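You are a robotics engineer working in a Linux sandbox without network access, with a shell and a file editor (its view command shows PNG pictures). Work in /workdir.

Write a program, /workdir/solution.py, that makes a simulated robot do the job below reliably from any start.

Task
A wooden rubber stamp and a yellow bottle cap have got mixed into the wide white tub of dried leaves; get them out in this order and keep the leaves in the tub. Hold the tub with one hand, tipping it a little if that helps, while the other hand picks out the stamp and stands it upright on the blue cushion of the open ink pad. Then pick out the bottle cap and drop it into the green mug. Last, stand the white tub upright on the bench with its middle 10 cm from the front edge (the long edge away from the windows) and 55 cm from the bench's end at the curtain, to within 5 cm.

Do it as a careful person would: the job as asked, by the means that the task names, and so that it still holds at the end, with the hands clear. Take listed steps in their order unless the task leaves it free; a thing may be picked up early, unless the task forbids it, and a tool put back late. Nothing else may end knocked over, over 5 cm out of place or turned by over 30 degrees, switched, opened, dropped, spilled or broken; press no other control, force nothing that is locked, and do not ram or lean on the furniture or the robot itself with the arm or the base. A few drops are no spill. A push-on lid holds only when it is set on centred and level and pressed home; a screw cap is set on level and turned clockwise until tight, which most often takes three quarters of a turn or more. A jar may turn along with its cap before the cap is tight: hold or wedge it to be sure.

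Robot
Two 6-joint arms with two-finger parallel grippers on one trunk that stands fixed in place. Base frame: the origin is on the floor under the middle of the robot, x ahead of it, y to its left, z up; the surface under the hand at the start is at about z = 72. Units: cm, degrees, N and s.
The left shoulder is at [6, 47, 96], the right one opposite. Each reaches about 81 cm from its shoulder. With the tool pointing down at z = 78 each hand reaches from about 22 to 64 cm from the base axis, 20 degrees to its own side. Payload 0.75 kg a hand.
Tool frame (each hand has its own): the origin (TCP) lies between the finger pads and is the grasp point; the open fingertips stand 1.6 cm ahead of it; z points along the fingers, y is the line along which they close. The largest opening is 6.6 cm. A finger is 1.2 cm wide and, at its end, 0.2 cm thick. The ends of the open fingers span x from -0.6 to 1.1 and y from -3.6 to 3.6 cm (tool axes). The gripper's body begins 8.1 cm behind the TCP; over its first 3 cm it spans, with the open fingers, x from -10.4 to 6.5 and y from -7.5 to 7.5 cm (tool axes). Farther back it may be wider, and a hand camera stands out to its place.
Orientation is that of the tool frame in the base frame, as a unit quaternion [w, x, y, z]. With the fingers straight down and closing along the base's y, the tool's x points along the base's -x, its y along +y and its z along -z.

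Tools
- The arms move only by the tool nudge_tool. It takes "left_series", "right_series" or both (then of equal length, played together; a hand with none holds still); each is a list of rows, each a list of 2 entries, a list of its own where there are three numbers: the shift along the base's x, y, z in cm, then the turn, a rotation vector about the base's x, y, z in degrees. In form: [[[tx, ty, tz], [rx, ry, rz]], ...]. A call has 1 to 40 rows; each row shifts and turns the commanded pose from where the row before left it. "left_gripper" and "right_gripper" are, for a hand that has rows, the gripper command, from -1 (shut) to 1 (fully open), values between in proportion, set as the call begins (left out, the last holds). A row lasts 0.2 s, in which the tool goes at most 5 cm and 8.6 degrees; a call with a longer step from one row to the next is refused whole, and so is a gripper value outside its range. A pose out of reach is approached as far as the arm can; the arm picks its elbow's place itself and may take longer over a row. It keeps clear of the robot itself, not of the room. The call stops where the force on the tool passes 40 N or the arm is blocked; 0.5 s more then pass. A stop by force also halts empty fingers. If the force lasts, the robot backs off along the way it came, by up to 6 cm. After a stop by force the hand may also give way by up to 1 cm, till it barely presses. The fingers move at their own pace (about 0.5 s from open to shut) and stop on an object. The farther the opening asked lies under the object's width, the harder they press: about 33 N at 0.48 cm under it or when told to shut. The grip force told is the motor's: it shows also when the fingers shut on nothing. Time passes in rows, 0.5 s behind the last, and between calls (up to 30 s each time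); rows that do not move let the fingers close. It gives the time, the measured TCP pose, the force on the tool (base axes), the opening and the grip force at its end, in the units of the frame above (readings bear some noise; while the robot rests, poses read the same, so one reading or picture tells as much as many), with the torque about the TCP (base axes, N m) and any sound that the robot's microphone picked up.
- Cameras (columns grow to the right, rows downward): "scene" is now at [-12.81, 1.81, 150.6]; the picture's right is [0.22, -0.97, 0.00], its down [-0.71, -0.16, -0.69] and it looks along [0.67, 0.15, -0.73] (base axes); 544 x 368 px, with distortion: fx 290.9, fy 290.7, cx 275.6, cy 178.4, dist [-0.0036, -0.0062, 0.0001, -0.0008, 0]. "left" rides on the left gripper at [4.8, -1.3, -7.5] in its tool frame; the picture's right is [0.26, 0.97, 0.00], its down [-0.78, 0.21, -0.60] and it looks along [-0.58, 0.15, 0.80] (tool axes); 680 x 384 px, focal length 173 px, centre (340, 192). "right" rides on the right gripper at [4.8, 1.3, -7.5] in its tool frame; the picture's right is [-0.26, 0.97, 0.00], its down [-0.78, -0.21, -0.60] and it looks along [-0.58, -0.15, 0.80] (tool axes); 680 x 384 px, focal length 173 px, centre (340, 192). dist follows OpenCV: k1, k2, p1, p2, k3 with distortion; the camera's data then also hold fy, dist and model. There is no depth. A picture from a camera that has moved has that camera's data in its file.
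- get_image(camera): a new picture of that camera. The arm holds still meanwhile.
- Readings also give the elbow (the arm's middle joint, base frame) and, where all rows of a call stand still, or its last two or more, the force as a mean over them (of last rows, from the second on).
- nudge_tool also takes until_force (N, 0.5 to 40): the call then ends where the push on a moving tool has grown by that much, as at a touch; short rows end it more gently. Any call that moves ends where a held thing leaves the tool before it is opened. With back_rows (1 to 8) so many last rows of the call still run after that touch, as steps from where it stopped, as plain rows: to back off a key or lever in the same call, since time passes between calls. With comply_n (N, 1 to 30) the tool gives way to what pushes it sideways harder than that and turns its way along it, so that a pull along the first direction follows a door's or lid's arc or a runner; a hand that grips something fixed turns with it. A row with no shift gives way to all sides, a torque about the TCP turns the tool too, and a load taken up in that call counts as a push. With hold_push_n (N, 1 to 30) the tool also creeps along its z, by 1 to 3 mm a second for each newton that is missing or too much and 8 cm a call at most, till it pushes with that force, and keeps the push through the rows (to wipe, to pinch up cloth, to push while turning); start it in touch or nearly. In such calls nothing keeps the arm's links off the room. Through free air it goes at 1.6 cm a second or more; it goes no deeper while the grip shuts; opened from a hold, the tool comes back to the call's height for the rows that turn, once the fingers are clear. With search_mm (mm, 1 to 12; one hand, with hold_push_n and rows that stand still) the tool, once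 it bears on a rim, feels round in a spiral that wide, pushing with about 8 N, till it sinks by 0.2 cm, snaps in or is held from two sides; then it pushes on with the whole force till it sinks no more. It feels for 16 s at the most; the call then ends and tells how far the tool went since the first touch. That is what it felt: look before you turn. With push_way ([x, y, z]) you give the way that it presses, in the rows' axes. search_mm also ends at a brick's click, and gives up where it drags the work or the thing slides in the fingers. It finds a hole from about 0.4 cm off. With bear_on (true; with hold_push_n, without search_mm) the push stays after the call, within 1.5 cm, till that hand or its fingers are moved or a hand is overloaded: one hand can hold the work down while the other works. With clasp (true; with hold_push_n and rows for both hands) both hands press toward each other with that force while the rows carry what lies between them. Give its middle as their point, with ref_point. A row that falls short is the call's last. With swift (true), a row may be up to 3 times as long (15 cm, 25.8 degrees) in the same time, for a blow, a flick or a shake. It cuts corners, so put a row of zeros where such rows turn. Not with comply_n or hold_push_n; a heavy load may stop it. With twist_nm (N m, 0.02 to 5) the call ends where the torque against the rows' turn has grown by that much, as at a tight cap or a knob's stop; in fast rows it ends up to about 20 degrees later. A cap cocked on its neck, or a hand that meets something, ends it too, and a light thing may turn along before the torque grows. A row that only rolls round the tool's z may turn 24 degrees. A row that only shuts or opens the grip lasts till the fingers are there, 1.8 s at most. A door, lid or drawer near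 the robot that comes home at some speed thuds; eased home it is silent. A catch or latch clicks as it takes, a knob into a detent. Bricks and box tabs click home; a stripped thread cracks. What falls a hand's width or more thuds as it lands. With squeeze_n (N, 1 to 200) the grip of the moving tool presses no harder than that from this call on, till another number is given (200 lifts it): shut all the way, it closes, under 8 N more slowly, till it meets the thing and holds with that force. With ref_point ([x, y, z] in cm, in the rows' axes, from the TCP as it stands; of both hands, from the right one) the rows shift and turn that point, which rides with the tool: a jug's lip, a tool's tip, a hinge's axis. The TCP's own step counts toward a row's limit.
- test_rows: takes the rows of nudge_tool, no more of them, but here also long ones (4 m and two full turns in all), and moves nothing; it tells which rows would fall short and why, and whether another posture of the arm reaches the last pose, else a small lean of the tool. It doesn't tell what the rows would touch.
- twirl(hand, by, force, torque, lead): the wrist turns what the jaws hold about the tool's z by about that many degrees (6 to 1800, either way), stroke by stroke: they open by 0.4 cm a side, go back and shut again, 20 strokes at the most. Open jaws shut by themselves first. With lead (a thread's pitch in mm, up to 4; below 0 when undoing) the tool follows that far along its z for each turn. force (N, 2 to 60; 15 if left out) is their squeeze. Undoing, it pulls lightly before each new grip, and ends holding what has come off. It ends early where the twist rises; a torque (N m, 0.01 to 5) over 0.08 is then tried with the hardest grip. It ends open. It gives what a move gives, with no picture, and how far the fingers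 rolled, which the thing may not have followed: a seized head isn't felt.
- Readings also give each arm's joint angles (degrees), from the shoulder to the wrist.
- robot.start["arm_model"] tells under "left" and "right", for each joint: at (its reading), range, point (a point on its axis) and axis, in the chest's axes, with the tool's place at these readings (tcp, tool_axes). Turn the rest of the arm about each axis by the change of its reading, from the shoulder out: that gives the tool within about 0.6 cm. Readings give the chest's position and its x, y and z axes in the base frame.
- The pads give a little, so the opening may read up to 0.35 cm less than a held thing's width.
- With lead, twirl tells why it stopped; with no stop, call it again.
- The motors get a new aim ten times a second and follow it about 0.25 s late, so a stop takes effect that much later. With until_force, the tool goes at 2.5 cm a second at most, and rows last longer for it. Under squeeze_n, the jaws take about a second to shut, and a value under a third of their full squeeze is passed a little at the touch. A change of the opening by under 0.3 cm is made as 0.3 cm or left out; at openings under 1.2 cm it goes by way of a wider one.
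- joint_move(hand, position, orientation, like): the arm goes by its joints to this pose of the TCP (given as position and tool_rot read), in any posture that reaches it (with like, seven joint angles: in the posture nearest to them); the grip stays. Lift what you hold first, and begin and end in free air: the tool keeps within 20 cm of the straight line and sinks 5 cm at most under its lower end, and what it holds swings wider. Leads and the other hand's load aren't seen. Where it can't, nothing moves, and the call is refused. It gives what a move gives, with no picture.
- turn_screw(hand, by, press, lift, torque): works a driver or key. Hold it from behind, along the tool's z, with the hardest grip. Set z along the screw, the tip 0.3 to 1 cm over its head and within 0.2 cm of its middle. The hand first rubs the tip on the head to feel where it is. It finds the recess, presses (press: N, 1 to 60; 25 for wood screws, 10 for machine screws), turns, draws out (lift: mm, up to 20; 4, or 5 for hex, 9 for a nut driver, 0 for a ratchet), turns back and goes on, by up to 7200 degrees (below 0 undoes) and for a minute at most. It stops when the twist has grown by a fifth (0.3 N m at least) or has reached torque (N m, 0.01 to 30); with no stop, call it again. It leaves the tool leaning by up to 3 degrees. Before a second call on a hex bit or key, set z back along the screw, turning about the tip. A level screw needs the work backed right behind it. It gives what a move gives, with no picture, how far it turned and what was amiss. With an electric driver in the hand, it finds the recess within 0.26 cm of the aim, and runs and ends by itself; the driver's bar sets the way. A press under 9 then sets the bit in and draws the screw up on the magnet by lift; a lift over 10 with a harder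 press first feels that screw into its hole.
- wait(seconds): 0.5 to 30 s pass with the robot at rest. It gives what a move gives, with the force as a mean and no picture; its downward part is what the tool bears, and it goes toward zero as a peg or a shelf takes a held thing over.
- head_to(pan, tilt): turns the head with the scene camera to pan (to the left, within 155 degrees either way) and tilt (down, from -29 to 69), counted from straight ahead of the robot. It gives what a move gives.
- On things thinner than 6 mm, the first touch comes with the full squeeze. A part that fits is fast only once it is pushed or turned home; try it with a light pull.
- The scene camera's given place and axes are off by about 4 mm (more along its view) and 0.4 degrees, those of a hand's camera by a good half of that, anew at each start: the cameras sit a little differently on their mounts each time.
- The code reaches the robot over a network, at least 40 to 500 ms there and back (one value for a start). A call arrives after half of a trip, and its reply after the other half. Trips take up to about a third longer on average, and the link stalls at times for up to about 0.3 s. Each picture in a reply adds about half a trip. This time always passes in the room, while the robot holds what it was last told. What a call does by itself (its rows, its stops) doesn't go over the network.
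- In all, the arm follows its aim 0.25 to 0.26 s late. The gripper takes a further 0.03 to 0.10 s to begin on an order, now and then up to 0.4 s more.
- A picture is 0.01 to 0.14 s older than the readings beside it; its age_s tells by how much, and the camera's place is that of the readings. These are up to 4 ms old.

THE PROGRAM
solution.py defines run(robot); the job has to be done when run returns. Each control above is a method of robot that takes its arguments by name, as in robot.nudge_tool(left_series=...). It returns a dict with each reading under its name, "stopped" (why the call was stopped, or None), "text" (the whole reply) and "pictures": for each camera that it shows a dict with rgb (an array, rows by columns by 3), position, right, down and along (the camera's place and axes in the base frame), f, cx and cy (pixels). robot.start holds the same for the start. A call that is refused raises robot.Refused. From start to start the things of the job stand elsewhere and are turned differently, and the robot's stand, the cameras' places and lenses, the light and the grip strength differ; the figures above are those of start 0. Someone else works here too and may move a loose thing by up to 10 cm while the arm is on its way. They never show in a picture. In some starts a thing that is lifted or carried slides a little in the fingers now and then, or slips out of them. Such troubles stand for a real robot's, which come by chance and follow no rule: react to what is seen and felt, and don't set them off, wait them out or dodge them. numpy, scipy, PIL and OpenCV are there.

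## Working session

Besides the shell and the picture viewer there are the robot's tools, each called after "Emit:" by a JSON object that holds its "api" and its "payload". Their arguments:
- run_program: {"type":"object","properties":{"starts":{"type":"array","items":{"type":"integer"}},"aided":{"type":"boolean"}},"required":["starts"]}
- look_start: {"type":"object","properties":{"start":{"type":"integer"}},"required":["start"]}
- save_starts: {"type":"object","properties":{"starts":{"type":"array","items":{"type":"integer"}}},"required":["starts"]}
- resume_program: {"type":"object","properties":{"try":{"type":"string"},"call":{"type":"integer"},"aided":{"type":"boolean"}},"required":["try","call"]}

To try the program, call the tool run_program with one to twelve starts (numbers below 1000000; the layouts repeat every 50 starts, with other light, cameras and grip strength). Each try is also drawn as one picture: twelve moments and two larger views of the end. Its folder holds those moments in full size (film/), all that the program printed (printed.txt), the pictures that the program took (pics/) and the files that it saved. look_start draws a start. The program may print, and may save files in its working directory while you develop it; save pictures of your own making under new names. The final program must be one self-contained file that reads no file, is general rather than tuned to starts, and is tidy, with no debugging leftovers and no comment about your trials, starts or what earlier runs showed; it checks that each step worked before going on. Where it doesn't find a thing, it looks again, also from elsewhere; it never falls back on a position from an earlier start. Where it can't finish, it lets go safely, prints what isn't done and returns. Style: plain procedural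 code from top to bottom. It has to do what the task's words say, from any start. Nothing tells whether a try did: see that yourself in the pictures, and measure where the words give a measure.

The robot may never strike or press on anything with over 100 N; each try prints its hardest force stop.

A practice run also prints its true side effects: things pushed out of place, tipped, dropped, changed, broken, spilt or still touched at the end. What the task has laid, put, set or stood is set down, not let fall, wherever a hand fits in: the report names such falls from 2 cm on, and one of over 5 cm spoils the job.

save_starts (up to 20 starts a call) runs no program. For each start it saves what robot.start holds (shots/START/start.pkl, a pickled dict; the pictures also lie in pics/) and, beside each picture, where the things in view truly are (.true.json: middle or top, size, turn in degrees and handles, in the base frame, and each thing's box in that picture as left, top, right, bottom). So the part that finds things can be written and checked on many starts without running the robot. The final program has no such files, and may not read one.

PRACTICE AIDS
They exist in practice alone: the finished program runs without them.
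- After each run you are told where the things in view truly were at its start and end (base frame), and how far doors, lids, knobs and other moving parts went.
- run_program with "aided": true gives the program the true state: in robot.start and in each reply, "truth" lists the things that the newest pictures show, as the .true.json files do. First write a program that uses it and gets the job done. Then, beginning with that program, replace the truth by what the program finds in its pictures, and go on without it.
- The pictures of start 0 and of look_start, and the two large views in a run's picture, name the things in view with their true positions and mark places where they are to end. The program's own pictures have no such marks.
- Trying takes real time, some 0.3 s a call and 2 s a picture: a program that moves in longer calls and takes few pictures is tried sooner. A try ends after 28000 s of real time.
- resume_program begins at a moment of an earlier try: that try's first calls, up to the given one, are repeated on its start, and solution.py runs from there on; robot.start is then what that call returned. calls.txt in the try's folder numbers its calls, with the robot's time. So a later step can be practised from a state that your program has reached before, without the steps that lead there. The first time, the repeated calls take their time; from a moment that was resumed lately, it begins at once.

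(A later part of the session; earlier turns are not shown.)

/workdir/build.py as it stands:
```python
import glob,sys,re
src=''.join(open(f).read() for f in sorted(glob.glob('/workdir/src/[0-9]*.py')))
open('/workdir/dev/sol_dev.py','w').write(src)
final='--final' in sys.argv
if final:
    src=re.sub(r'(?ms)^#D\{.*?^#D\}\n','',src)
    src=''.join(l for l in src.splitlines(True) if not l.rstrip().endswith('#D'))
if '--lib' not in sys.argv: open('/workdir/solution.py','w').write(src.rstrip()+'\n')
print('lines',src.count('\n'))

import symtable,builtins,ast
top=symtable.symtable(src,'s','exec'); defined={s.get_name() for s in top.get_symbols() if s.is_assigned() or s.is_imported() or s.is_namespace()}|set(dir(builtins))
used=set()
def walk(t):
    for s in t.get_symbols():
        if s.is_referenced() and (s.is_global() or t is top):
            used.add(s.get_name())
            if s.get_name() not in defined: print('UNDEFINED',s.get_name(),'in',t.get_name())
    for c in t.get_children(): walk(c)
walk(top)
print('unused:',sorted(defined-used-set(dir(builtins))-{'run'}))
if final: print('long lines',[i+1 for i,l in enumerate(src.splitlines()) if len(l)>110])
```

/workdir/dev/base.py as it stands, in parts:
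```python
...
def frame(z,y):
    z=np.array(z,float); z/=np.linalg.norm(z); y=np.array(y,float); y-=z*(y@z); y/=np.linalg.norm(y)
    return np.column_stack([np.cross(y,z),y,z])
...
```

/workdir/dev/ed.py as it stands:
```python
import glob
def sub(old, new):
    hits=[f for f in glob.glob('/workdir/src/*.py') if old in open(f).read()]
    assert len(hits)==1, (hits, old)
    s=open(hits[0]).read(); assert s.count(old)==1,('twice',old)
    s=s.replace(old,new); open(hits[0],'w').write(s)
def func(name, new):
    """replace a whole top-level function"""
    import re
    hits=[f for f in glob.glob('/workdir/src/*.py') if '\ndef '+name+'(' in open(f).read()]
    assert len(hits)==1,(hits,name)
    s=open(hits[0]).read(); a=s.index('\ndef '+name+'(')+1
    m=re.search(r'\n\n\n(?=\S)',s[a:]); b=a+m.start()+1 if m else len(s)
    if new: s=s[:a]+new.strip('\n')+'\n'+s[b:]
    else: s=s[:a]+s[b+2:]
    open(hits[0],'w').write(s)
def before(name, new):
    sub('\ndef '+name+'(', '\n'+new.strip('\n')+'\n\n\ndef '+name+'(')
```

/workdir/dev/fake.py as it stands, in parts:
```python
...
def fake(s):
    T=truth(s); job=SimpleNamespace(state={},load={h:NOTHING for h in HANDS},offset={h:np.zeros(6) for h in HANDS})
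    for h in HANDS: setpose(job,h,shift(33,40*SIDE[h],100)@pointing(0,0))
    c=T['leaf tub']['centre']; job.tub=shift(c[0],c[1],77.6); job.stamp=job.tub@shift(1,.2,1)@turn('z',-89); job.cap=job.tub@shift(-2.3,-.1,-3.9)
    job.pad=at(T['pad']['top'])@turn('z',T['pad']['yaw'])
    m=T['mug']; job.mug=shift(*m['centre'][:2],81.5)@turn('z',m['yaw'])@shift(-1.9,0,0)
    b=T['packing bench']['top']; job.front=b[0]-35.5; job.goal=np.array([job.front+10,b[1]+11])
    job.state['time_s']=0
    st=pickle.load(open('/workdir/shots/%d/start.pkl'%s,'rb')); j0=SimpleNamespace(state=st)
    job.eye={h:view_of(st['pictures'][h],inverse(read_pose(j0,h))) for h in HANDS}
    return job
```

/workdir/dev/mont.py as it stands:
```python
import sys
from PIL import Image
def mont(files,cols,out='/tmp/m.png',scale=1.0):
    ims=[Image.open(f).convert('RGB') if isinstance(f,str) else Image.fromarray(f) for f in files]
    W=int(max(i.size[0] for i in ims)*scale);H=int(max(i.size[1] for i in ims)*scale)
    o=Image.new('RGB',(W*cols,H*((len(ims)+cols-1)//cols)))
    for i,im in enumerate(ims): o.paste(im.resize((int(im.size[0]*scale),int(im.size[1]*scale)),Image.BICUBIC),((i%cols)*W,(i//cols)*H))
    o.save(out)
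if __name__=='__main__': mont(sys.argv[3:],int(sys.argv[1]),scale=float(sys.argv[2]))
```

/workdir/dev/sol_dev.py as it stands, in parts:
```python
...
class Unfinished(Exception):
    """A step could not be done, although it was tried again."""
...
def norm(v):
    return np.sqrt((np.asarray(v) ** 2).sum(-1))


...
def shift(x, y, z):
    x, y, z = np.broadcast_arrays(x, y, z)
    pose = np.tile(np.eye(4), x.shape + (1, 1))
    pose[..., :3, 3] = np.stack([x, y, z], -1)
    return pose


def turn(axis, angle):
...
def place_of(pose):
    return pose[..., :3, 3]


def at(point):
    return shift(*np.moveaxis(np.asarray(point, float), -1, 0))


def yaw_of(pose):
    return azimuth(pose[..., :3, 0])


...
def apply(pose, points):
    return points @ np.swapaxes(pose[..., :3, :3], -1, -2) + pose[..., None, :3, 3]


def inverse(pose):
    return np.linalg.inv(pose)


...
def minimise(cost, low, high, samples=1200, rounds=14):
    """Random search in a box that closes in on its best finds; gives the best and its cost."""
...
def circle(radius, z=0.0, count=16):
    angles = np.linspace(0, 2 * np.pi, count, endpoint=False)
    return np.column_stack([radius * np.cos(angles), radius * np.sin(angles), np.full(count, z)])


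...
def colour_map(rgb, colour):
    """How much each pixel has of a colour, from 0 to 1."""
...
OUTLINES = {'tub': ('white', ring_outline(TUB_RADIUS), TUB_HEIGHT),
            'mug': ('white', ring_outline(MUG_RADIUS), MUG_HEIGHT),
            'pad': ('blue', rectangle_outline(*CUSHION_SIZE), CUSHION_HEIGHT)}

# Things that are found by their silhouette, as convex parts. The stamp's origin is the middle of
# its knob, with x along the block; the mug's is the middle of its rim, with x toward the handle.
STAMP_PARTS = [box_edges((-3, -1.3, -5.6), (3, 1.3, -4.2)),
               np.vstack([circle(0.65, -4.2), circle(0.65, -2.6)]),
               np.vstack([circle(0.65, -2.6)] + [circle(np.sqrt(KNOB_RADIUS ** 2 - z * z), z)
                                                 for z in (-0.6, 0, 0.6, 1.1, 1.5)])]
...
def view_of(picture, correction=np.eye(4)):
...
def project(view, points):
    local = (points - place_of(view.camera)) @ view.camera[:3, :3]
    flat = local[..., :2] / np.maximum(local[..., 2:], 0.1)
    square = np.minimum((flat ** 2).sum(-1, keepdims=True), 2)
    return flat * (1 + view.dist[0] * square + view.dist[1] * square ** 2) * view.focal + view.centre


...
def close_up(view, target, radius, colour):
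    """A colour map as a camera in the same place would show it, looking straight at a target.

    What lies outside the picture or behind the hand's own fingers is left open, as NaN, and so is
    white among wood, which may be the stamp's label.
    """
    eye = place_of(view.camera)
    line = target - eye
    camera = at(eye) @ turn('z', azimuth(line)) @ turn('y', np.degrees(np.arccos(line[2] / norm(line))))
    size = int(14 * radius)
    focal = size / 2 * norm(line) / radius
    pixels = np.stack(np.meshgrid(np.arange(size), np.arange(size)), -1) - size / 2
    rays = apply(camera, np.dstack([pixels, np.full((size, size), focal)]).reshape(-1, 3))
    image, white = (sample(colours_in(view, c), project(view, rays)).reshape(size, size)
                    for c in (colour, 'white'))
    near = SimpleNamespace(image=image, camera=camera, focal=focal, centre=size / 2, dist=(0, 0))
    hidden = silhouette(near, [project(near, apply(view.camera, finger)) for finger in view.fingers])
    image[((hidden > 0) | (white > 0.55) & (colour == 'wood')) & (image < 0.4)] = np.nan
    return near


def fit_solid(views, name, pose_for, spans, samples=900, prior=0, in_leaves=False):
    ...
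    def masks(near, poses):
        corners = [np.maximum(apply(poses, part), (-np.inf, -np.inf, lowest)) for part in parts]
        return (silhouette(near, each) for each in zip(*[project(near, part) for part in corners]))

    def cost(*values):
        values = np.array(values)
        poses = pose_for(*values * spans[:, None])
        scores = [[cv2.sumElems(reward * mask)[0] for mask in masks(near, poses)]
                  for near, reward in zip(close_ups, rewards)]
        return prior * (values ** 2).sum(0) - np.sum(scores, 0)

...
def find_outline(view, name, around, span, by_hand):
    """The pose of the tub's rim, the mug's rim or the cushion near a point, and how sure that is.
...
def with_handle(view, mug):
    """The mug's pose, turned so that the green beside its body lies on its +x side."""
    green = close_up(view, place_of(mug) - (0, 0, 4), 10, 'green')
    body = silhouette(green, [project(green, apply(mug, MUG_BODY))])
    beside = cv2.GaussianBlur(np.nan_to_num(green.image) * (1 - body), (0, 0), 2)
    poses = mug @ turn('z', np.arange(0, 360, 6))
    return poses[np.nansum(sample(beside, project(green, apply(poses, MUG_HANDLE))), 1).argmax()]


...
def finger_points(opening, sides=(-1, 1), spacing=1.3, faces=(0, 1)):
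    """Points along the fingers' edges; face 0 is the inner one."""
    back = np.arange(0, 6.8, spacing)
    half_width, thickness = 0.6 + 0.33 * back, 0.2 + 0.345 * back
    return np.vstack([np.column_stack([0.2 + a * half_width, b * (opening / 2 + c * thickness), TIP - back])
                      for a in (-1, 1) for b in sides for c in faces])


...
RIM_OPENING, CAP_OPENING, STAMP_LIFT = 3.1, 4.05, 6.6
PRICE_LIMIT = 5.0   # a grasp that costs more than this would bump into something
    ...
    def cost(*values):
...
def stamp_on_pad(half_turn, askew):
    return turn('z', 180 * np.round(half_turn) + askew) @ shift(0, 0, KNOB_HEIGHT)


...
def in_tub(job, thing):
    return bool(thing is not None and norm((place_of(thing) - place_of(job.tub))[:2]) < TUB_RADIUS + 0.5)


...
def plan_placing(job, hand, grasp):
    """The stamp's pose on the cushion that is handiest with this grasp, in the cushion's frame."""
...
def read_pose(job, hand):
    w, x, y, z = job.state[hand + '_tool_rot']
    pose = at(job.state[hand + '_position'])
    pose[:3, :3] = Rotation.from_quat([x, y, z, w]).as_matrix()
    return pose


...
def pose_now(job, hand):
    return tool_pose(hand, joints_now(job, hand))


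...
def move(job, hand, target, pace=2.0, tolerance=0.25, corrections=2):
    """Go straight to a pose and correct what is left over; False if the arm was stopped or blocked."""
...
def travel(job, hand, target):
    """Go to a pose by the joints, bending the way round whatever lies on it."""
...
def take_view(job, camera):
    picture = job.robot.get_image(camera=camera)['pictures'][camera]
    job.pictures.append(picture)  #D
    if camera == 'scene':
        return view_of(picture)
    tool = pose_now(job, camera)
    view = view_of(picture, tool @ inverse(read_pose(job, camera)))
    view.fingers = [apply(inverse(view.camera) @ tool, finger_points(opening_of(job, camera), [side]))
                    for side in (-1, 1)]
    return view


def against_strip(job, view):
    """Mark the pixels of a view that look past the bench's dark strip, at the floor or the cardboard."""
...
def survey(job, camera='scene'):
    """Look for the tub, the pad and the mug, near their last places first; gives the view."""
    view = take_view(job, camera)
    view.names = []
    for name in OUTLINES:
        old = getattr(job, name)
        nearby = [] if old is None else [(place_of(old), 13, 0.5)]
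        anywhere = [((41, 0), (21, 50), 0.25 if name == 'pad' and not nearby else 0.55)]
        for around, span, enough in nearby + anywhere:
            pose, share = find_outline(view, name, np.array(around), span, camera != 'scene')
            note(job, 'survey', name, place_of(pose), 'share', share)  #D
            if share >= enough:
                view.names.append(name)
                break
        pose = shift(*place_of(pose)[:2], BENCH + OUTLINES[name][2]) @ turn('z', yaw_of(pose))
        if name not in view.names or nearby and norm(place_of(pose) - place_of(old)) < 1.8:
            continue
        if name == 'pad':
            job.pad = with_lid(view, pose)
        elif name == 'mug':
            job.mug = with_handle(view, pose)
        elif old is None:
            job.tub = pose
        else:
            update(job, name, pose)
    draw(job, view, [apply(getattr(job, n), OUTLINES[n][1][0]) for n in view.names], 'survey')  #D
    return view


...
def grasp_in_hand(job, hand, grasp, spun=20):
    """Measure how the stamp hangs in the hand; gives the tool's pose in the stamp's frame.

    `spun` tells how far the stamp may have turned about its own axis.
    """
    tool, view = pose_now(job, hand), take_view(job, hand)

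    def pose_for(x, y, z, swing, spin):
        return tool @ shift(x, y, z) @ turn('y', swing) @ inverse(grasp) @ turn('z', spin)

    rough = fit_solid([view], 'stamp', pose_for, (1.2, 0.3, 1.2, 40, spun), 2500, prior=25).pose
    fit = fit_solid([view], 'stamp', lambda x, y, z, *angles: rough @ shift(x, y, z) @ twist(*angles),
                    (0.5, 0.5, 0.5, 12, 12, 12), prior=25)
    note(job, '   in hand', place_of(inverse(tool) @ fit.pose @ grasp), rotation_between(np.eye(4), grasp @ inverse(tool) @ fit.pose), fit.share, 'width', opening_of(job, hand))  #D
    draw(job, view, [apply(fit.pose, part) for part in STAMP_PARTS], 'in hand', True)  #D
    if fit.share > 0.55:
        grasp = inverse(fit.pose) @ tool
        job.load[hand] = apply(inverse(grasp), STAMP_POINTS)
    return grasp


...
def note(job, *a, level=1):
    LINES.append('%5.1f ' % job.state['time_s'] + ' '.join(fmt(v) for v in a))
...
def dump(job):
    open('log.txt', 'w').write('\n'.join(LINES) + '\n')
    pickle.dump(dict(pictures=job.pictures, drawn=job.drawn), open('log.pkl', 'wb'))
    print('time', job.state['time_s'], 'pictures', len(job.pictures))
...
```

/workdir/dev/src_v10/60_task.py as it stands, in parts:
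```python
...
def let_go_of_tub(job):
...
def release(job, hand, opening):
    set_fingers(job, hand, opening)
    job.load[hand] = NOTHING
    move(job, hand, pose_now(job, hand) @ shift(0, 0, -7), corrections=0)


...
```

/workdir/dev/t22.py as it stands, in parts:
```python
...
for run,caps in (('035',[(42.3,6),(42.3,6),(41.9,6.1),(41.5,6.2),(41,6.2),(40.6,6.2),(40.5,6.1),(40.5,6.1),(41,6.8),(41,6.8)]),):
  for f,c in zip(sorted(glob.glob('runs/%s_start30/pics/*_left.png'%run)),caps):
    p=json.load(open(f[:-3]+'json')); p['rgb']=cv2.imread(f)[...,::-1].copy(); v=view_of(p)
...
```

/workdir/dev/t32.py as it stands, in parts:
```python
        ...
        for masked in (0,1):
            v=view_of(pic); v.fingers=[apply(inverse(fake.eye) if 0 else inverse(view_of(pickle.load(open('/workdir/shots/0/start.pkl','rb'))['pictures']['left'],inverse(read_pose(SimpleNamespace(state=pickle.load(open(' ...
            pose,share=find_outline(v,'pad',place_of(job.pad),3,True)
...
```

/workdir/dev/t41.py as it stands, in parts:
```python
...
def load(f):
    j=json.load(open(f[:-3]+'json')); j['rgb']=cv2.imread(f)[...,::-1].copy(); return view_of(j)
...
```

```bash
cd /workdir && cp solution.py dev/sol_v10.py && python - <<'EOF'
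import sys; sys.path.insert(0,'/workdir/dev')
from ed import *
func('silhouette','''
def silhouette(image, parts):
    """The mask, in an image, of convex parts whose corners are given as pixels."""
    mask = np.zeros(image.shape, np.uint8)
    for corners in parts:
        cv2.fillConvexPoly(mask, cv2.convexHull(np.int32(np.clip(corners, -999, 999) * 16)), 1, shift=4)
    return mask
''')
sub("hidden = silhouette(near, [","hidden = silhouette(image, [")
sub("return (silhouette(near, each) for","return (silhouette(near.image, each) for")
sub("body = silhouette(green, [","body = silhouette(green.image, [")
sub('''    `spun` tells how far the stamp may have turned about its own axis.
    """
    tool, view = pose_now(job, hand), take_view(job, hand)
''','''    `spun` tells how far the stamp may have turned about its own axis. Off the bench's dark strip,
    wood colour counts only where the stamp hung before.
    """
    tool, view = pose_now(job, hand), against_strip(job, take_view(job, hand))
    before = [project(view, apply(tool @ inverse(grasp), part)) for part in STAMP_PARTS]
    view.off_strip &= silhouette(view.off_strip, before) == 0
''')
sub("0.25 if name == 'pad' and not nearby else 0.55","0.55 if name == 'tub' or nearby else 0.25")
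EOF
python build.py --lib
cat > dev/t42.py <<'EOF'
"""in-hand fits, old against new, on all recorded runs"""
import sys,json,glob,os,pickle,cv2,numpy as np; sys.path.insert(0,'/workdir/dev')
import sol_dev as N, sol_v10 as O
from sol_dev import *
from mont import mont
N.note=N.draw=lambda *a,**k:None
def pic(f):
    j=json.load(open(f[:-3]+'json')); j['rgb']=cv2.imread(f)[...,::-1].copy(); return j
st=pickle.load(open('/workdir/shots/0/start.pkl','rb'))
EYE=view_of(st['pictures']['left'],inverse(read_pose(SimpleNamespace(state=st),'left'))).camera
def world(s):
    T={t['name']:t for t in json.load(open('/workdir/shots/%d/pics/000_scene.true.json'%(s%50)))['things']}
    b=T['packing bench']['top']
    pad=shift(*T['pad']['top'])@turn('z',T['pad']['yaw']) if 'pad' in T else shift(0,90,73)
    return SimpleNamespace(front=b[0]-35.5,end=b[1]+66,tub=shift(0,-90,77),pad=pad,load={})
def held(p):
    m=colour_map(p['rgb'],'wood'); g=p['rgb'].max(-1)
    return m[150:185,325:355].mean()>.5 and g[200:230,265:285].mean()<90 and g[200:230,395:410].mean()<90
def sequences(d):
    out=[];cur=[]
    for f in sorted(glob.glob(d+'/pics/*_left.png')):
        p=pic(f)
        if held(p): cur.append((int(os.path.basename(f)[:3]),p))
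        elif cur: out.append(cur); cur=[]
    if cur: out.append(cur)
    return [s for s in out if len(s)>=3]
def step(M,job,p,g,spun):
    tool=view_of(p).camera@inverse(EYE)
    def tv(job,hand):
        v=view_of(p); v.fingers=[apply(inverse(EYE),finger_points(3.0,[s])) for s in (-1,1)]; return v
    M.take_view=tv; M.pose_now=lambda job,hand:tool; M.opening_of=lambda *a:3
    return M.grasp_in_hand(job,'left',g,spun),tool
def overlay(p,tool,gs,label):
    im=p['rgb'].copy(); v=view_of(p)
    for g,c in zip(gs,((255,0,0),(0,255,255))):
        for part in STAMP_PARTS:
            cv2.polylines(im,[cv2.convexHull(np.int32(np.clip(project(v,apply(tool@inverse(g),part)),-999,999)*16))],True,c,1,cv2.LINE_AA,4)
    o=im[0:240,230:450].copy(); cv2.putText(o,label,(4,232),0,0.5,(255,255,0),1); return o
def diff(a,b):
    a,b=inverse(a),inverse(b); f=shift(0,0,-6.2)
    return '%.1f/%2.0f'%(norm(place_of(a@f)-place_of(b@f)),np.degrees(np.arccos(min(1,a[:3,2]@b[:3,2]))))
if __name__=='__main__':
    ims=[]
    for d in sys.argv[1:]:
        s=int(d.split('start')[1]); job=world(s)
        for seq in sequences(d):
            seq=seq[:4]
            tool=view_of(seq[0][1]).camera@inverse(EYE)
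            yaw=yaw_of(job.pad)
            g0=inverse(at(place_of(tool))@turn('z',yaw))@tool@shift(-0.2,0,0.3)
            g={O:g0,N:g0}; line={O:[],N:[]}
            for k,(n,p) in enumerate(seq):
                if k==1: continue
                for M in (O,N):
                    new,tool=step(M,job,p,g[M],20 if k else 90); line[M].append(diff(new,g[M])+('*' if new is g[M] else ' ')); g[M]=new
                ims.append(overlay(p,tool,(g[O],g[N]),'%s %d'%(d[5:].replace('start',''),n)))
            print(d[5:],seq[0][0],'old',*line[O],'| new',*line[N],'| between',diff(g[O],g[N]),flush=True)
    pickle.dump(ims,open('/tmp/ims_%d.pkl'%os.getpid(),'wb'))
    mont(ims[:36],6,scale=1)
EOF
rm -f /tmp/ims_*; (python dev/t42.py runs/049_start* > /tmp/a.txt &  python dev/t42.py runs/047_start* > /tmp/b.txt; wait); cat /tmp/a.txt /tmp/b.txt
```

```text
lines 1681
unused: []
049_start52 86 old 4.1/38  4.0/34  0.4/10  | new 4.2/38  3.8/32  0.5/ 8  | between 0.1/ 4
049_start57 83 old 5.5/47  5.1/43  0.6/10  | new 0.0/ 0* 0.2/ 9  0.3/ 6  | between 0.4/ 4
049_start64 41 old 5.1/44  5.8/45  0.5/ 1  | new 5.1/44  5.6/43  0.6/ 6  | between 0.1/ 3
049_start69 86 old 3.4/30  1.4/ 6  0.7/ 7  | new 3.3/32  1.4/ 6  0.8/ 7  | between 0.3/ 3
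049_start71 75 old 3.6/33  3.3/29  0.2/ 0  | new 3.6/33  3.3/30  0.1/ 1  | between 0.1/ 1
049_start78 83 old 4.4/40  4.9/39  1.1/ 7  | new 4.4/40  4.8/37  0.8/ 5  | between 0.1/ 0
049_start84 79 old 5.6/50  5.6/47  0.2/ 3  | new 0.0/ 0* 0.1/ 0  0.1/ 1  | between 0.2/ 1
049_start95 51 old 0.6/ 6  0.1/ 1  0.2/ 4  | new 0.6/ 6  0.1/ 1  0.1/ 2  | between 0.1/ 1
049_start96 95 old 1.0/ 8  0.4/ 2  0.7/ 5  | new 0.9/ 7  0.3/ 3  0.5/ 2  | between 0.4/ 3
049_start96 250 old 6.3/48  0.7/ 9  | new 0.6/ 5  0.8/ 6  | between 6.6/45
047_start40 80 old 4.1/37  4.9/41  0.2/ 0  | new 4.1/37  4.8/41  0.2/ 0  | between 0.0/ 0
047_start41 57 old 0.9/ 4  0.1/ 0  0.1/ 0  | new 0.8/ 3  0.1/ 0  0.1/ 0  | between 0.1/ 0
047_start42 77 old 2.6/24  2.3/13  1.6/ 7  | new 2.8/25  2.5/15  0.5/ 4  | between 1.4/ 2
047_start43 85 old 3.6/33  2.1/16  1.2/ 5  | new 3.6/35  1.8/13  0.2/ 4  | between 1.2/12
047_start44 39 old 5.1/43  5.5/41  0.6/10  | new 5.0/44  0.4/ 2  4.7/37  | between 0.6/ 8
047_start45 40 old 4.3/42  4.5/42  0.3/ 2  | new 4.6/42  4.8/44  0.1/ 1  | between 0.1/ 1
047_start45 293 old 7.6/57  6.8/47  1.2/ 5  | new 0.1/ 0  0.0/ 0  0.9/ 4  | between 12.8/104
047_start46 80 old 4.2/38  1.2/ 9  0.6/ 5  | new 4.4/40  0.9/11  0.3/ 2  | between 1.1/ 3
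047_start46 123 old 0.7/ 7  1.8/21  | new 0.2/10  0.8/ 0  | between 2.8/19
047_start47 42 old 3.2/27  3.6/28  0.1/ 2  | new 3.2/27  3.6/27  0.2/ 2  | between 0.1/ 2
047_start48 46 old 4.8/43  4.8/41  0.2/ 0  | new 4.7/42  4.0/21  0.9/ 5  | between 0.5/15
047_start49 75 old 4.9/44  5.8/48  0.1/ 1  | new 5.1/46  5.7/46  0.2/ 2  | between 0.5/ 0
```

```bash
cd /workdir && python - <<'EOF'
s=open('dev/t42.py').read()
a=s.index('def sequences'); b=s.index('def step')
s=s[:a]+'''def sequences(d):
    calls=[l.split()[-1] for l in open(d+'/calls.txt')]
    files=[f for f in sorted(glob.glob(d+'/pics/*.png')) if not os.path.basename(f).startswith('000')]
    if 'wait' not in calls or len(files)!=calls.count('get_image'): print(d,'skip'); return []
    k=calls[:calls.index('wait')].count('get_image')
    out=[[(int(os.path.basename(f)[:3]),pic(f)) for f in files[k:k+4]]]
    if any('left' not in f for f in files[k:k+4]): print(d,'odd'); return []
    if '049_start96' in d: out.append([(n,pic(d+'/pics/%03d_left.png'%n)) for n in (258,261,263,268)])
    return out
'''+s[b:]
open('dev/t42.py','w').write(s)
EOF
rm -f /tmp/ims_*; (python dev/t42.py runs/049_start* runs/048_start* > /tmp/a.txt &  python dev/t42.py runs/047_start* runs/046_start* > /tmp/b.txt; wait); cat /tmp/a.txt /tmp/b.txt
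```

```text
049_start52 97 old 0.2/ 4  0.1/ 1  0.1/ 1  | new 0.2/ 3  0.1/ 1  0.1/ 1  | between 0.1/ 1
049_start57 92 old 0.3/ 4  0.1/ 0  0.0/ 0  | new 0.3/ 0  0.1/ 0  0.1/ 0  | between 0.2/ 2
049_start64 51 old 1.3/ 9  0.3/ 5  0.1/ 3  | new 1.3/ 9  0.1/ 1  0.1/ 1  | between 0.0/ 1
049_start69 97 old 0.0/ 1  0.2/ 3  0.1/ 2  | new 0.1/ 1  0.2/ 3  0.1/ 3  | between 0.1/ 0
049_start71 84 old 0.4/ 3  0.1/ 1  0.1/ 1  | new 0.4/ 3  0.1/ 2  0.1/ 2  | between 0.1/ 2
049_start78 92 old 0.7/11  0.4/ 1  0.1/ 0  | new 0.7/10  0.4/ 2  0.0/ 0  | between 0.0/ 0
049_start84 90 old 0.2/ 1  0.1/ 1  0.1/ 0  | new 0.2/ 1  0.1/ 0  0.1/ 0  | between 0.1/ 1
runs/049_start93 skip
049_start95 51 old 0.6/ 6  0.1/ 1  0.2/ 4  | new 0.6/ 6  0.1/ 1  0.1/ 2  | between 0.1/ 1
049_start96 95 old 1.0/ 8  0.4/ 2  0.7/ 5  | new 0.9/ 7  0.3/ 3  0.5/ 2  | between 0.4/ 3
049_start96 258 old 5.4/42  5.5/48  0.0/ 0* | new 0.2/ 2  0.1/ 2  0.0/ 0* | between 9.8/94
048_start10 94 old 4.4/40  0.1/ 1  0.2/ 2  | new 4.6/39  0.1/ 1  0.1/ 1  | between 0.1/ 3
048_start11 53 old 4.7/41  0.1/ 6  0.0/ 1  | new 4.8/37  0.2/ 4  0.4/ 7  | between 0.2/ 0
048_start25 54 old 3.6/31  1.0/15  0.8/ 8  | new 0.0/ 0* 5.0/41  2.1/14  | between 1.8/24
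048_start43 100 old 4.8/43  0.8/ 1  0.3/ 4  | new 4.9/43  0.6/ 2  0.1/ 1  | between 0.3/ 6
048_start45 50 old 3.0/27  1.0/11  5.0/43  | new 0.0/ 0* 4.0/32  1.9/ 4  | between 4.6/36
048_start46 96 old 5.0/41  0.1/ 2  0.2/ 3  | new 5.0/42  0.1/ 2  0.4/ 5  | between 0.2/ 2
047_start40 90 old 0.9/ 4  0.1/ 0  0.1/ 0  | new 0.9/ 5  0.1/ 1  0.1/ 0  | between 0.1/ 2
047_start41 57 old 0.9/ 4  0.1/ 0  0.1/ 0  | new 0.8/ 3  0.1/ 0  0.1/ 0  | between 0.1/ 0
047_start42 87 old 0.2/ 2  0.2/ 2  0.1/ 0  | new 0.2/ 2  0.1/ 1  0.1/ 1  | between 0.4/ 2
047_start43 96 old 0.4/ 3  0.2/ 1  0.4/ 2  | new 0.4/ 3  0.1/ 0  0.4/ 2  | between 0.2/ 0
047_start44 49 old 0.7/ 8  0.2/ 2  0.3/ 2  | new 0.7/ 8  0.1/ 3  0.1/ 1  | between 0.2/ 1
047_start45 50 old 0.8/ 4  0.1/ 1  0.0/ 0  | new 0.8/ 6  0.3/ 4  0.0/ 0  | between 0.1/ 0
047_start46 92 old 0.6/ 0  0.2/ 4  0.8/ 5  | new 0.7/ 1  0.2/ 2  0.1/ 1  | between 1.0/ 7
047_start47 52 old 0.5/ 3  0.1/ 2  0.1/ 0  | new 0.4/ 3  0.1/ 3  0.1/ 0  | between 0.1/ 2
047_start48 56 old 0.3/ 1  0.2/ 4  0.2/ 3  | new 0.4/ 3  0.1/ 2  0.1/ 2  | between 0.1/ 2
047_start49 85 old 0.9/ 6  0.2/ 2  0.1/ 1  | new 0.7/ 5  0.2/ 1  0.1/ 1  | between 0.2/ 1
046_start12 51 old 3.0/24  1.0/ 9  0.8/ 9  | new 2.3/13  0.9/10  0.6/ 6  | between 0.7/13
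046_start28 59 old 2.6/28  4.5/33  0.8/13  | new 3.1/28  1.8/12  1.6/12  | between 3.4/12
046_start31 101 old 2.3/31  4.3/49  1.4/29  | new 4.4/38  0.5/ 8  0.4/ 1  | between 1.0/ 5
046_start33 84 old 2.9/25  1.1/18  0.4/ 4  | new 2.9/22  0.9/ 9  0.7/ 8  | between 1.1/12
046_start39 93 old 5.2/41  0.1/ 3  0.1/ 2  | new 5.4/41  0.3/ 4  0.2/ 2  | between 0.1/ 2
046_start83 91 old 3.3/19  0.6/16  0.5/ 9  | new 2.7/10  0.7/10  0.4/ 6  | between 0.7/17
```

```bash
cd /workdir && python dev/t42.py runs/049_start96 runs/049_start95 runs/047_start43 runs/047_start46 runs/047_start45 >/dev/null; cat > dev/t43.py <<'EOF'
import sys,json,glob,os,cv2,numpy as np; sys.path.insert(0,'/workdir/dev')
from sol_dev import *
def pic(f):
    j=json.load(open(f[:-3]+'json')); j['rgb']=cv2.imread(f)[...,::-1].copy(); return j
rows=[]
for d in sorted(glob.glob('runs/04[5-9]_start*'))+['shots/%d'%s for s in (143,193,243,293,146,196,121,171,221,271)]:
    s=int(d.split('start')[1]) if 'start' in d else int(d.split('/')[1])
    T={t['name']:t for t in json.load(open('/workdir/shots/%d/pics/000_scene.true.json'%(s%50)))['things']}
    fs=sorted(glob.glob(d+'/pics/*_scene.png')); v=view_of(pic(fs[min(1,len(fs)-1)]))
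    true={}
    if 'leaf tub' in T: true['tub']=np.array(T['leaf tub']['centre'][:2])
    if 'pad' in T: true['pad']=np.array(T['pad']['top'][:2])
    if 'mug' in T: m=T['mug']; true['mug']=np.array(m['centre'][:2])-1.8*np.array([np.cos(np.radians(m['yaw'])),np.sin(np.radians(m['yaw']))])
    out=[]
    for name in OUTLINES:
        pose,share=find_outline(v,name,np.array((41,0)),(21,50),False)
        out.append('%s %.2f err %4.1f'%(name,share,norm(place_of(pose)[:2]-true[name]) if name in true else -1))
    print('%-18s'%d,' | '.join(out))
EOF
python dev/t43.py
```

```text
runs/045_start21   tub 0.82 err  1.7 | mug 0.78 err  1.8 | pad 0.82 err  1.1
runs/045_start23   tub 0.82 err  0.9 | mug 0.82 err  0.8 | pad 0.81 err  0.4
runs/045_start33   tub 0.82 err  0.7 | mug 0.82 err  0.4 | pad 0.82 err  0.8
runs/045_start34   tub 0.78 err  0.6 | mug 0.76 err  0.9 | pad 0.82 err  0.9
runs/045_start36   tub 0.81 err  0.1 | mug 0.70 err  0.5 | pad 0.82 err  0.1
runs/045_start83   tub 0.82 err  0.5 | mug 0.77 err  0.7 | pad 0.80 err  0.6
runs/046_start12   tub 0.73 err  0.6 | mug 0.67 err  0.9 | pad 0.82 err  0.9
runs/046_start28   tub 0.81 err  0.9 | mug 0.82 err  0.9 | pad 0.82 err  0.9
runs/046_start31   tub 0.81 err  0.8 | mug 0.81 err  0.9 | pad 0.82 err  0.7
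runs/046_start33   tub 0.82 err  0.7 | mug 0.82 err  0.4 | pad 0.82 err  0.8
runs/046_start39   tub 0.80 err  0.5 | mug 0.81 err  0.7 | pad 0.82 err  0.6
runs/046_start83   tub 0.82 err  0.4 | mug 0.78 err  0.6 | pad 0.82 err  0.7
runs/047_start40   tub 0.81 err  0.7 | mug 0.63 err  0.8 | pad 0.81 err  1.0
runs/047_start41   tub 0.81 err  0.7 | mug 0.82 err  0.3 | pad 0.82 err  0.5
runs/047_start42   tub 0.82 err  0.9 | mug 0.80 err  1.1 | pad 0.82 err  0.9
runs/047_start43   tub 0.81 err  1.5 | mug 0.56 err  1.7 | pad 0.82 err  1.2
runs/047_start44   tub 0.74 err  0.7 | mug 0.77 err  1.0 | pad 0.82 err  1.0
runs/047_start45   tub 0.80 err  0.8 | mug 0.80 err  0.5 | pad 0.81 err  0.8
runs/047_start46   tub 0.80 err  0.3 | mug 0.81 err  0.5 | pad 0.82 err  0.3
runs/047_start47   tub 0.73 err  0.4 | mug 0.81 err  0.4 | pad 0.82 err  0.4
runs/047_start48   tub 0.82 err  0.6 | mug 0.82 err  0.6 | pad 0.82 err  0.3
runs/047_start49   tub 0.84 err  0.5 | mug 0.78 err  0.6 | pad 0.60 err  0.1
runs/048_start10   tub 0.82 err  0.3 | mug 0.81 err  0.1 | pad 0.42 err  0.2
runs/048_start11   tub 0.82 err  0.4 | mug 0.70 err  0.5 | pad 0.82 err  0.5
runs/048_start25   tub 0.82 err  0.8 | mug 0.81 err  0.8 | pad 0.82 err  1.3
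runs/048_start43   tub 0.81 err  1.5 | mug 0.56 err  1.7 | pad 0.82 err  1.2
runs/048_start45   tub 0.81 err  0.8 | mug 0.82 err  0.4 | pad 0.82 err  0.8
runs/048_start46   tub 0.80 err  0.3 | mug 0.81 err  0.5 | pad 0.82 err  0.3
runs/049_start52   tub 0.82 err  0.3 | mug 0.82 err  0.2 | pad 0.82 err  0.7
runs/049_start57   tub 0.77 err  0.4 | mug 0.82 err  0.2 | pad 0.82 err  0.3
runs/049_start64   tub 0.82 err  0.9 | mug 0.82 err  0.8 | pad 0.82 err  1.2
runs/049_start69   tub 0.82 err  0.7 | mug 0.81 err  0.8 | pad 0.82 err  0.8
runs/049_start71   tub 0.52 err  0.8 | mug 0.70 err  0.8 | pad 0.80 err  1.3
runs/049_start78   tub 0.76 err  0.3 | mug 0.78 err  0.3 | pad 0.82 err  0.7
runs/049_start84   tub 0.82 err  0.8 | mug 0.81 err  0.8 | pad 0.82 err  0.5
runs/049_start93   tub 0.77 err  1.4 | mug 0.51 err  1.9 | pad 0.78 err  1.9
runs/049_start95   tub 0.73 err  0.6 | mug 0.80 err  0.8 | pad 0.81 err  1.0
runs/049_start96   tub 0.81 err  0.8 | mug 0.82 err  0.4 | pad 0.81 err  0.6
shots/143          tub 0.82 err  1.0 | mug 0.41 err  0.9 | pad 0.70 err  1.0
shots/193          tub 0.76 err  0.2 | mug 0.31 err  0.5 | pad 0.82 err  0.5
shots/243          tub 0.82 err  0.5 | mug 0.37 err  5.3 | pad 0.82 err  0.5
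shots/293          tub 0.82 err  1.4 | mug 0.31 err  2.1 | pad 0.74 err  1.1
shots/146          tub 0.82 err  0.5 | mug 0.81 err  0.4 | pad 0.82 err  0.3
shots/196          tub 0.80 err  1.0 | mug 0.82 err  1.2 | pad 0.82 err  1.2
shots/121          tub 0.74 err  1.1 | mug 0.56 err  8.0 | pad 0.82 err  1.2
shots/171          tub 0.82 err  1.0 | mug 0.62 err  0.6 | pad 0.82 err  1.0
shots/221          tub 0.81 err  0.5 | mug 0.51 err  0.6 | pad 0.82 err  0.6
shots/271          tub 0.82 err  0.5 | mug 0.73 err  0.3 | pad 0.82 err  0.3
```

View /tmp/m.png

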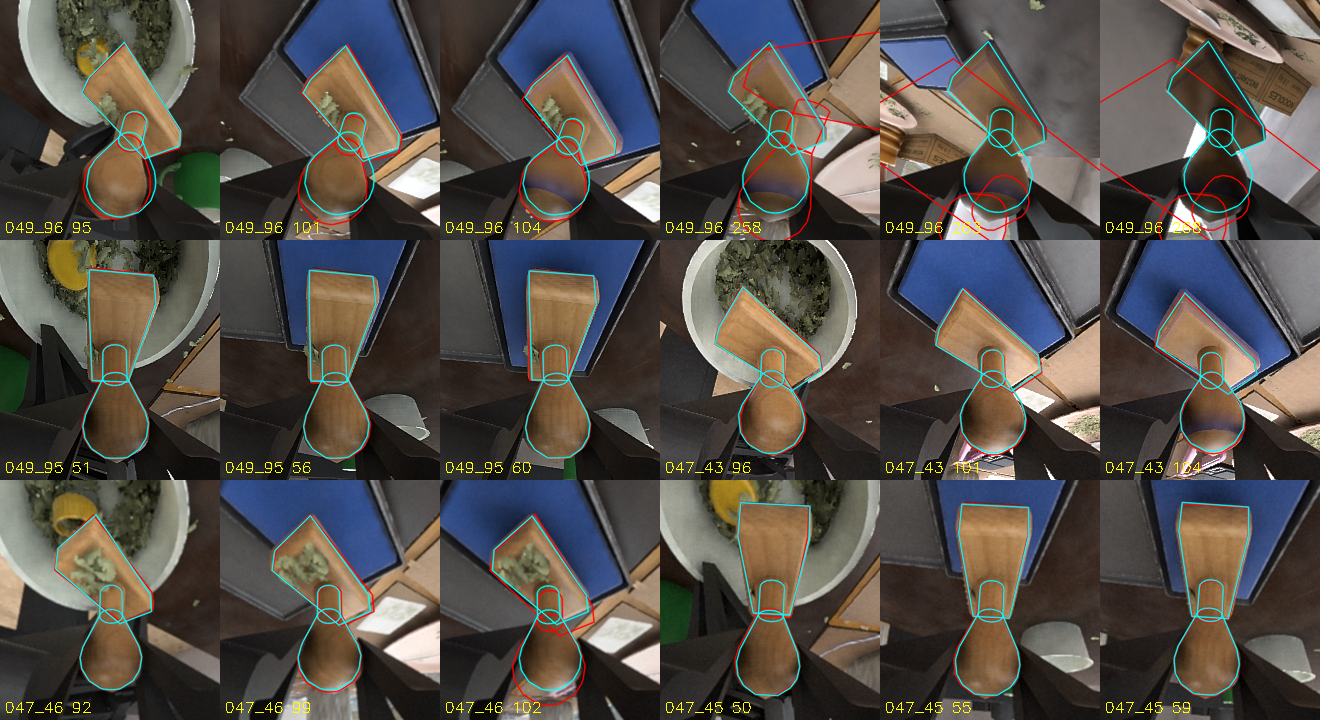

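```bash
cd /workdir && cat > dev/t44.py <<'EOF'
import sys,json,cv2,numpy as np; sys.path.insert(0,'/workdir/dev')
from sol_dev import *
from mont import mont
def load(f):
    j=json.load(open(f[:-3]+'json')); j['rgb']=cv2.imread(f)[...,::-1].copy(); return view_of(j)
ims=[]
for f,name in [('shots/%d/pics/000_scene.png'%s,'mug') for s in (243,121,193,293,143)]+[('runs/049_start71/pics/005_scene.png','tub')]:
    v=load(f)
    pose,share=find_outline(v,name,np.array((41,0)),(21,50),False)
    p=project(v,place_of(pose)); x,y=p.astype(int)
    im=cv2.resize(cv2.getRectSubPix(v.rgb,(80,80),(float(x),float(y))),None,fx=5,fy=5,interpolation=cv2.INTER_CUBIC)
    for q in project(v,apply(pose,OUTLINES[name][1][0][::3])):
        cv2.circle(im,tuple(((q-(x,y)+40)*5).astype(int).tolist()),2,(255,0,0),-1)
    cv2.putText(im,'%s %.2f'%(f.split('/')[1],share),(4,390),0,0.7,(255,255,0),2)
    ims.append(im)
mont(ims,3,scale=1)
EOF
python dev/t44.py
```

```text
(no output)
```

View /tmp/m.png

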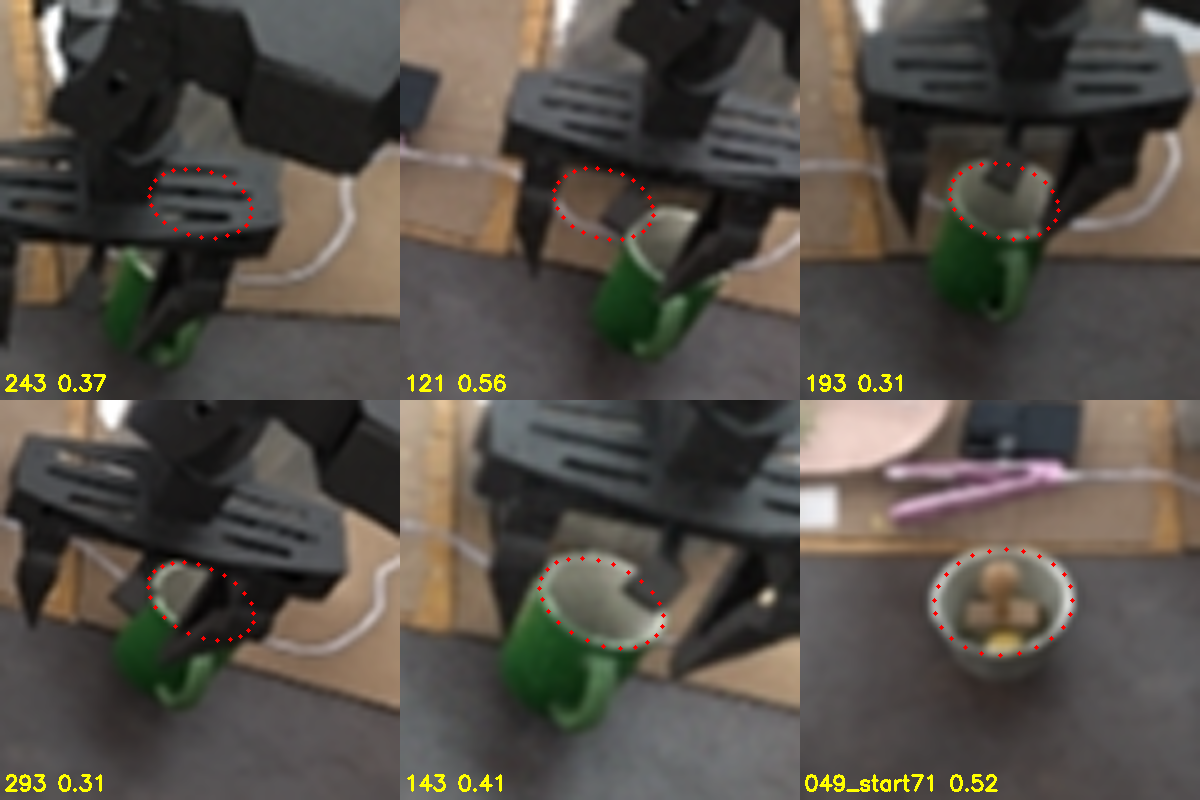

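```bash
cd /workdir && grep -n "def survey" -A 52 src/50_looking.py && grep -n "def stand_stamp" -A 40 src/60_task.py && grep -n "def clear_hands" -A 12 src/60_task.py && grep -n "def plan_placing" -A 10 src/30_planning.py
```

```text
84:def survey(job, camera='scene'):
85-    """Look for the tub, the pad and the mug, near their last places first; gives the view."""
86-    view = take_view(job, camera)
87-    view.names = []
88-    for name in OUTLINES:
89-        old = getattr(job, name)
90-        nearby = [] if old is None else [(place_of(old), 13, 0.5)]
91-        anywhere = [((41, 0), (21, 50), 0.55 if name == 'tub' or nearby else 0.25)]
92-        for around, span, enough in nearby + anywhere:
93-            pose, share = find_outline(view, name, np.array(around), span, camera != 'scene')
94-            note(job, 'survey', name, place_of(pose), 'share', share)  #D
95-            if share >= enough:
96-                view.names.append(name)
97-                break
98-        pose = shift(*place_of(pose)[:2], BENCH + OUTLINES[name][2]) @ turn('z', yaw_of(pose))
99-        if name not in view.names or nearby and norm(place_of(pose) - place_of(old)) < 1.8:
100-            continue
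101-        if name == 'pad':
102-            job.pad = with_lid(view, pose)
103-        elif name == 'mug':
104-            job.mug = with_handle(view, pose)
105-        elif old is None:
106-            job.tub = pose
107-        else:
108-            update(job, name, pose)
109-    draw(job, view, [apply(getattr(job, n), OUTLINES[n][1][0]) for n in view.names], 'survey')  #D
110-    return view
111-
112-
113-def find_things(job, wanted):
114-    """With both hands out of the way, look until the wanted things have been seen.
115-
116-    Gives the scene camera's last view.
117-    """
118-    for hand in HANDS:
119-        park(job, hand)
120-    missing = set(wanted)
121-    for pan in (0, 15, -15):
122-        job.state = job.robot.head_to(pan=pan, tilt=52)
123-        view = survey(job)
124-        missing -= set(view.names)
125-        if not missing:
126-            return view
127-    for hand in HANDS:
128-        travel(job, hand, plan_view(job, hand, np.array([33, 15 * SIDE[hand], BENCH]), 24))
129-        missing -= set(survey(job, hand).names)
130-        park(job, hand)
131-        if not missing:
132-            return view
133-    raise Unfinished('the ' + ' and the '.join(sorted(missing)) + ' could not be found')
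134-
135-
136-def look_at(job, hand, name, distance, steep=20):
171:def stand_stamp(job, hand, grasp):
172-    """Lift the stamp, tip the leaves off it, take it to the cushion, set it down and let go."""
173-    among_leaves = in_tub(job, job.stamp)
174-    job.stamp, job.load[hand] = None, apply(inverse(grasp), STAMP_POINTS)
175-    move(job, hand, shift(0, 0, STAMP_LIFT + 0.5) @ pose_now(job, hand), pace=1.2, tolerance=0.7)
176-    if among_leaves and holds(job, hand):
177-        tip_off_leaves(job, hand, place_of(pose_now(job, hand) @ inverse(grasp) @ shift(0, 0, -4.8)))
178-    for attempt in range(5):
179-        if not holds(job, hand):
180-            return
181-        grasp = grasp_in_hand(job, hand, grasp, 20 if attempt else 90)
182-        place = plan_placing(job, hand, grasp)
183-        place = misplace(job) @ place  #D
184-        travel(job, hand, plan_glance(job, hand, job.pad @ place @ grasp, 'pad', 4 + attempt))
185-        if see(job, hand, 'pad', 0.6 - 0.06 * attempt).moved > 3:
186-            survey(job)
187-            continue
188-        travel(job, hand, shift(0, 0, 3) @ job.pad @ place @ grasp)
189-        for height in (1.2, -0.4):
190-            if not holds(job, hand):
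191-                return
192-            grasp = grasp_in_hand(job, hand, grasp)
193-            move(job, hand, shift(0, 0, height) @ job.pad @ place @ grasp, pace=1.0, corrections=1)
194-        if is_at(job, hand, job.pad @ place @ grasp, 1.5):
195-            job.stamp = pose_now(job, hand) @ inverse(grasp)
196-            release(job, hand, FULL_OPENING)
197-            return
198-        move(job, hand, shift(0, 0, 4) @ pose_now(job, hand), corrections=0)
199-    raise Unfinished('the cushion could not be reached with the stamp')
200-
201-
202-def stands_on_cushion(job):
203-    corners = apply(inverse(job.pad) @ job.stamp, STAMP_PARTS[0])
204-    note(job, 'RESULT stamp', place_of(inverse(job.pad) @ job.stamp), wrap(yaw_of(job.stamp) - yaw_of(job.pad), 180), tilt_of(job.stamp))  #D
205-    return tilt_of(job.stamp) < 1 and (abs(corners[:, :2]) < np.array(CUSHION_SIZE) / 2 + 0.2).all()
206-
207-
208-def put_stamp(job):
209-    hand = 'left' if place_of(job.pad)[1] > place_of(job.mug)[1] else 'right'
210-    for attempt in range(12):
211-        if not locate(job, hand, 'stamp'):
291:def clear_hands(job):
292-    """Put back what a hand still holds, let go of the tub and take both hands away."""
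293-    for hand in HANDS:
294-        if len(job.load[hand]) and holds(job, hand):
295-            travel(job, hand, shift(0, 0, STAMP_LIFT) @ job.taken_at)
296-            move(job, hand, job.taken_at, pace=1.0)
297-            release(job, hand, CAP_OPENING)
298-    let_go_of_tub(job)
299-    for hand in HANDS:
300-        park(job, hand)
301-
302-
303-def run(robot):
263:def plan_placing(job, hand, grasp):
264-    """The stamp's pose on the cushion that is handiest with this grasp, in the cushion's frame."""
265-    def cost(half_turn, askew):
266-        placed = job.pad @ stamp_on_pad(half_turn, askew) @ grasp
267-        return (awkwardness(job, hand, placed, FULL_OPENING) + strain(hand, shift(0, 0, 4) @ placed)
268-                + turning(job, hand, placed) + (askew / 14) ** 2)
269-
270-    return stamp_on_pad(*minimise(cost, (0, -28), (1, 28), 120, 6)[0])
271-
272-
273-def plan_tipping(job, hand, middle):
```

```bash
cd /workdir && python - <<'EOF'
import sys; sys.path.insert(0,'/workdir/dev')
from ed import *
sub('''def survey(job, camera='scene'):
    """Look for the tub, the pad and the mug, near their last places first; gives the view."""
''','''def survey(job, camera='scene', least=0.55):
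    """Look for the tub, the pad and the mug, near their last places first; gives the view.

    `least` tells how sure an outline has to be.
    """
''')
sub("[(place_of(old), 13, 0.5)]","[(place_of(old), 13, least - 0.05)]")
sub("0.55 if name == 'tub' or nearby else 0.25","0.25 if name == 'pad' and not nearby else least")
sub('''    """With both hands out of the way, look until the wanted things have been seen.

    Gives the scene camera's last view.
''','''    """With both hands out of the way, look until the wanted things have been seen.

    Later looks accept fainter outlines. Gives the scene camera's last view.
''')
sub('''    for pan in (0, 15, -15):
        job.state = job.robot.head_to(pan=pan, tilt=52)
        view = survey(job)
''','''    for pan, least in ((0, 0.55), (15, 0.5), (-15, 0.45), (5, 0.35), (0, 0.25)):
        job.state = job.robot.head_to(pan=pan, tilt=52)
        view = survey(job, least=least)
''')
sub('''    """The stamp's pose on the cushion that is handiest with this grasp, in the cushion's frame."""''',
    '''    """The stamp's handiest pose on the cushion with this grasp, in the cushion's frame, and its cost."""''')
sub('''    return stamp_on_pad(*minimise(cost, (0, -28), (1, 28), 120, 6)[0])
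''','''    best, price = minimise(cost, (0, -28), (1, 28), 120, 6)
    return stamp_on_pad(*best), price
''')
sub('''        place = plan_placing(job, hand, grasp)
''','''        place, price = plan_placing(job, hand, grasp)
        note(job, 'plan placing', price)  #D
        if price > 2 * PRICE_LIMIT:
            break
''')
sub('''    """Lift the stamp, tip the leaves off it, take it to the cushion, set it down and let go."""
    among_leaves = in_tub(job, job.stamp)
''','''    """Lift the stamp, tip the leaves off it, take it to the cushion, set it down and let go.

    If the cushion can't be reached with this grasp, the stamp is put back.
    """
    among_leaves = in_tub(job, job.stamp)
''')
sub('''    raise Unfinished('the cushion could not be reached with the stamp')
''','''    job.stamp = job.taken_at @ inverse(grasp)
    put_back(job, hand)
''')
sub('''            travel(job, hand, shift(0, 0, STAMP_LIFT) @ job.taken_at)
            move(job, hand, job.taken_at, pace=1.0)
            release(job, hand, CAP_OPENING)
    let_go_of_tub(job)
''','''            put_back(job, hand)
    let_go_of_tub(job)
''')
s=open('/workdir/src/60_task.py').read()
old='''    move(job, hand, pose_now(job, hand) @ shift(0, 0, -7), corrections=0)
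'''
assert s.count(old)==1
s=s.replace(old,old+'''

def put_back(job, hand):
    """Set what a hand holds down where it was taken."""
    travel(job, hand, shift(0, 0, STAMP_LIFT) @ job.taken_at)
    move(job, hand, job.taken_at, pace=1.0)
    release(job, hand, CAP_OPENING)
''')
open('/workdir/src/60_task.py','w').write(s)
EOF
grep -n "def release" -A 18 src/60_task.py; python build.py --final; python build.py
```

```text
139:def release(job, hand, opening):
140-    set_fingers(job, hand, opening)
141-    job.load[hand] = NOTHING
142-    move(job, hand, pose_now(job, hand) @ shift(0, 0, -7), corrections=0)
143-
144-
145-def put_back(job, hand):
146-    """Set what a hand holds down where it was taken."""
147-    travel(job, hand, shift(0, 0, STAMP_LIFT) @ job.taken_at)
148-    move(job, hand, job.taken_at, pace=1.0)
149-    release(job, hand, CAP_OPENING)
150-
151-
152-# --------------------------------------------------------------------------------- the stamp
153-
154-def grasp_in_hand(job, hand, grasp, spun=20):
155-    """Measure how the stamp hangs in the hand; gives the tool's pose in the stamp's frame.
156-
157-    `spun` tells how far the stamp may have turned about its own axis. Off the bench's dark strip,
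lines 1592
unused: []
long lines []
lines 1697
unused: []
```

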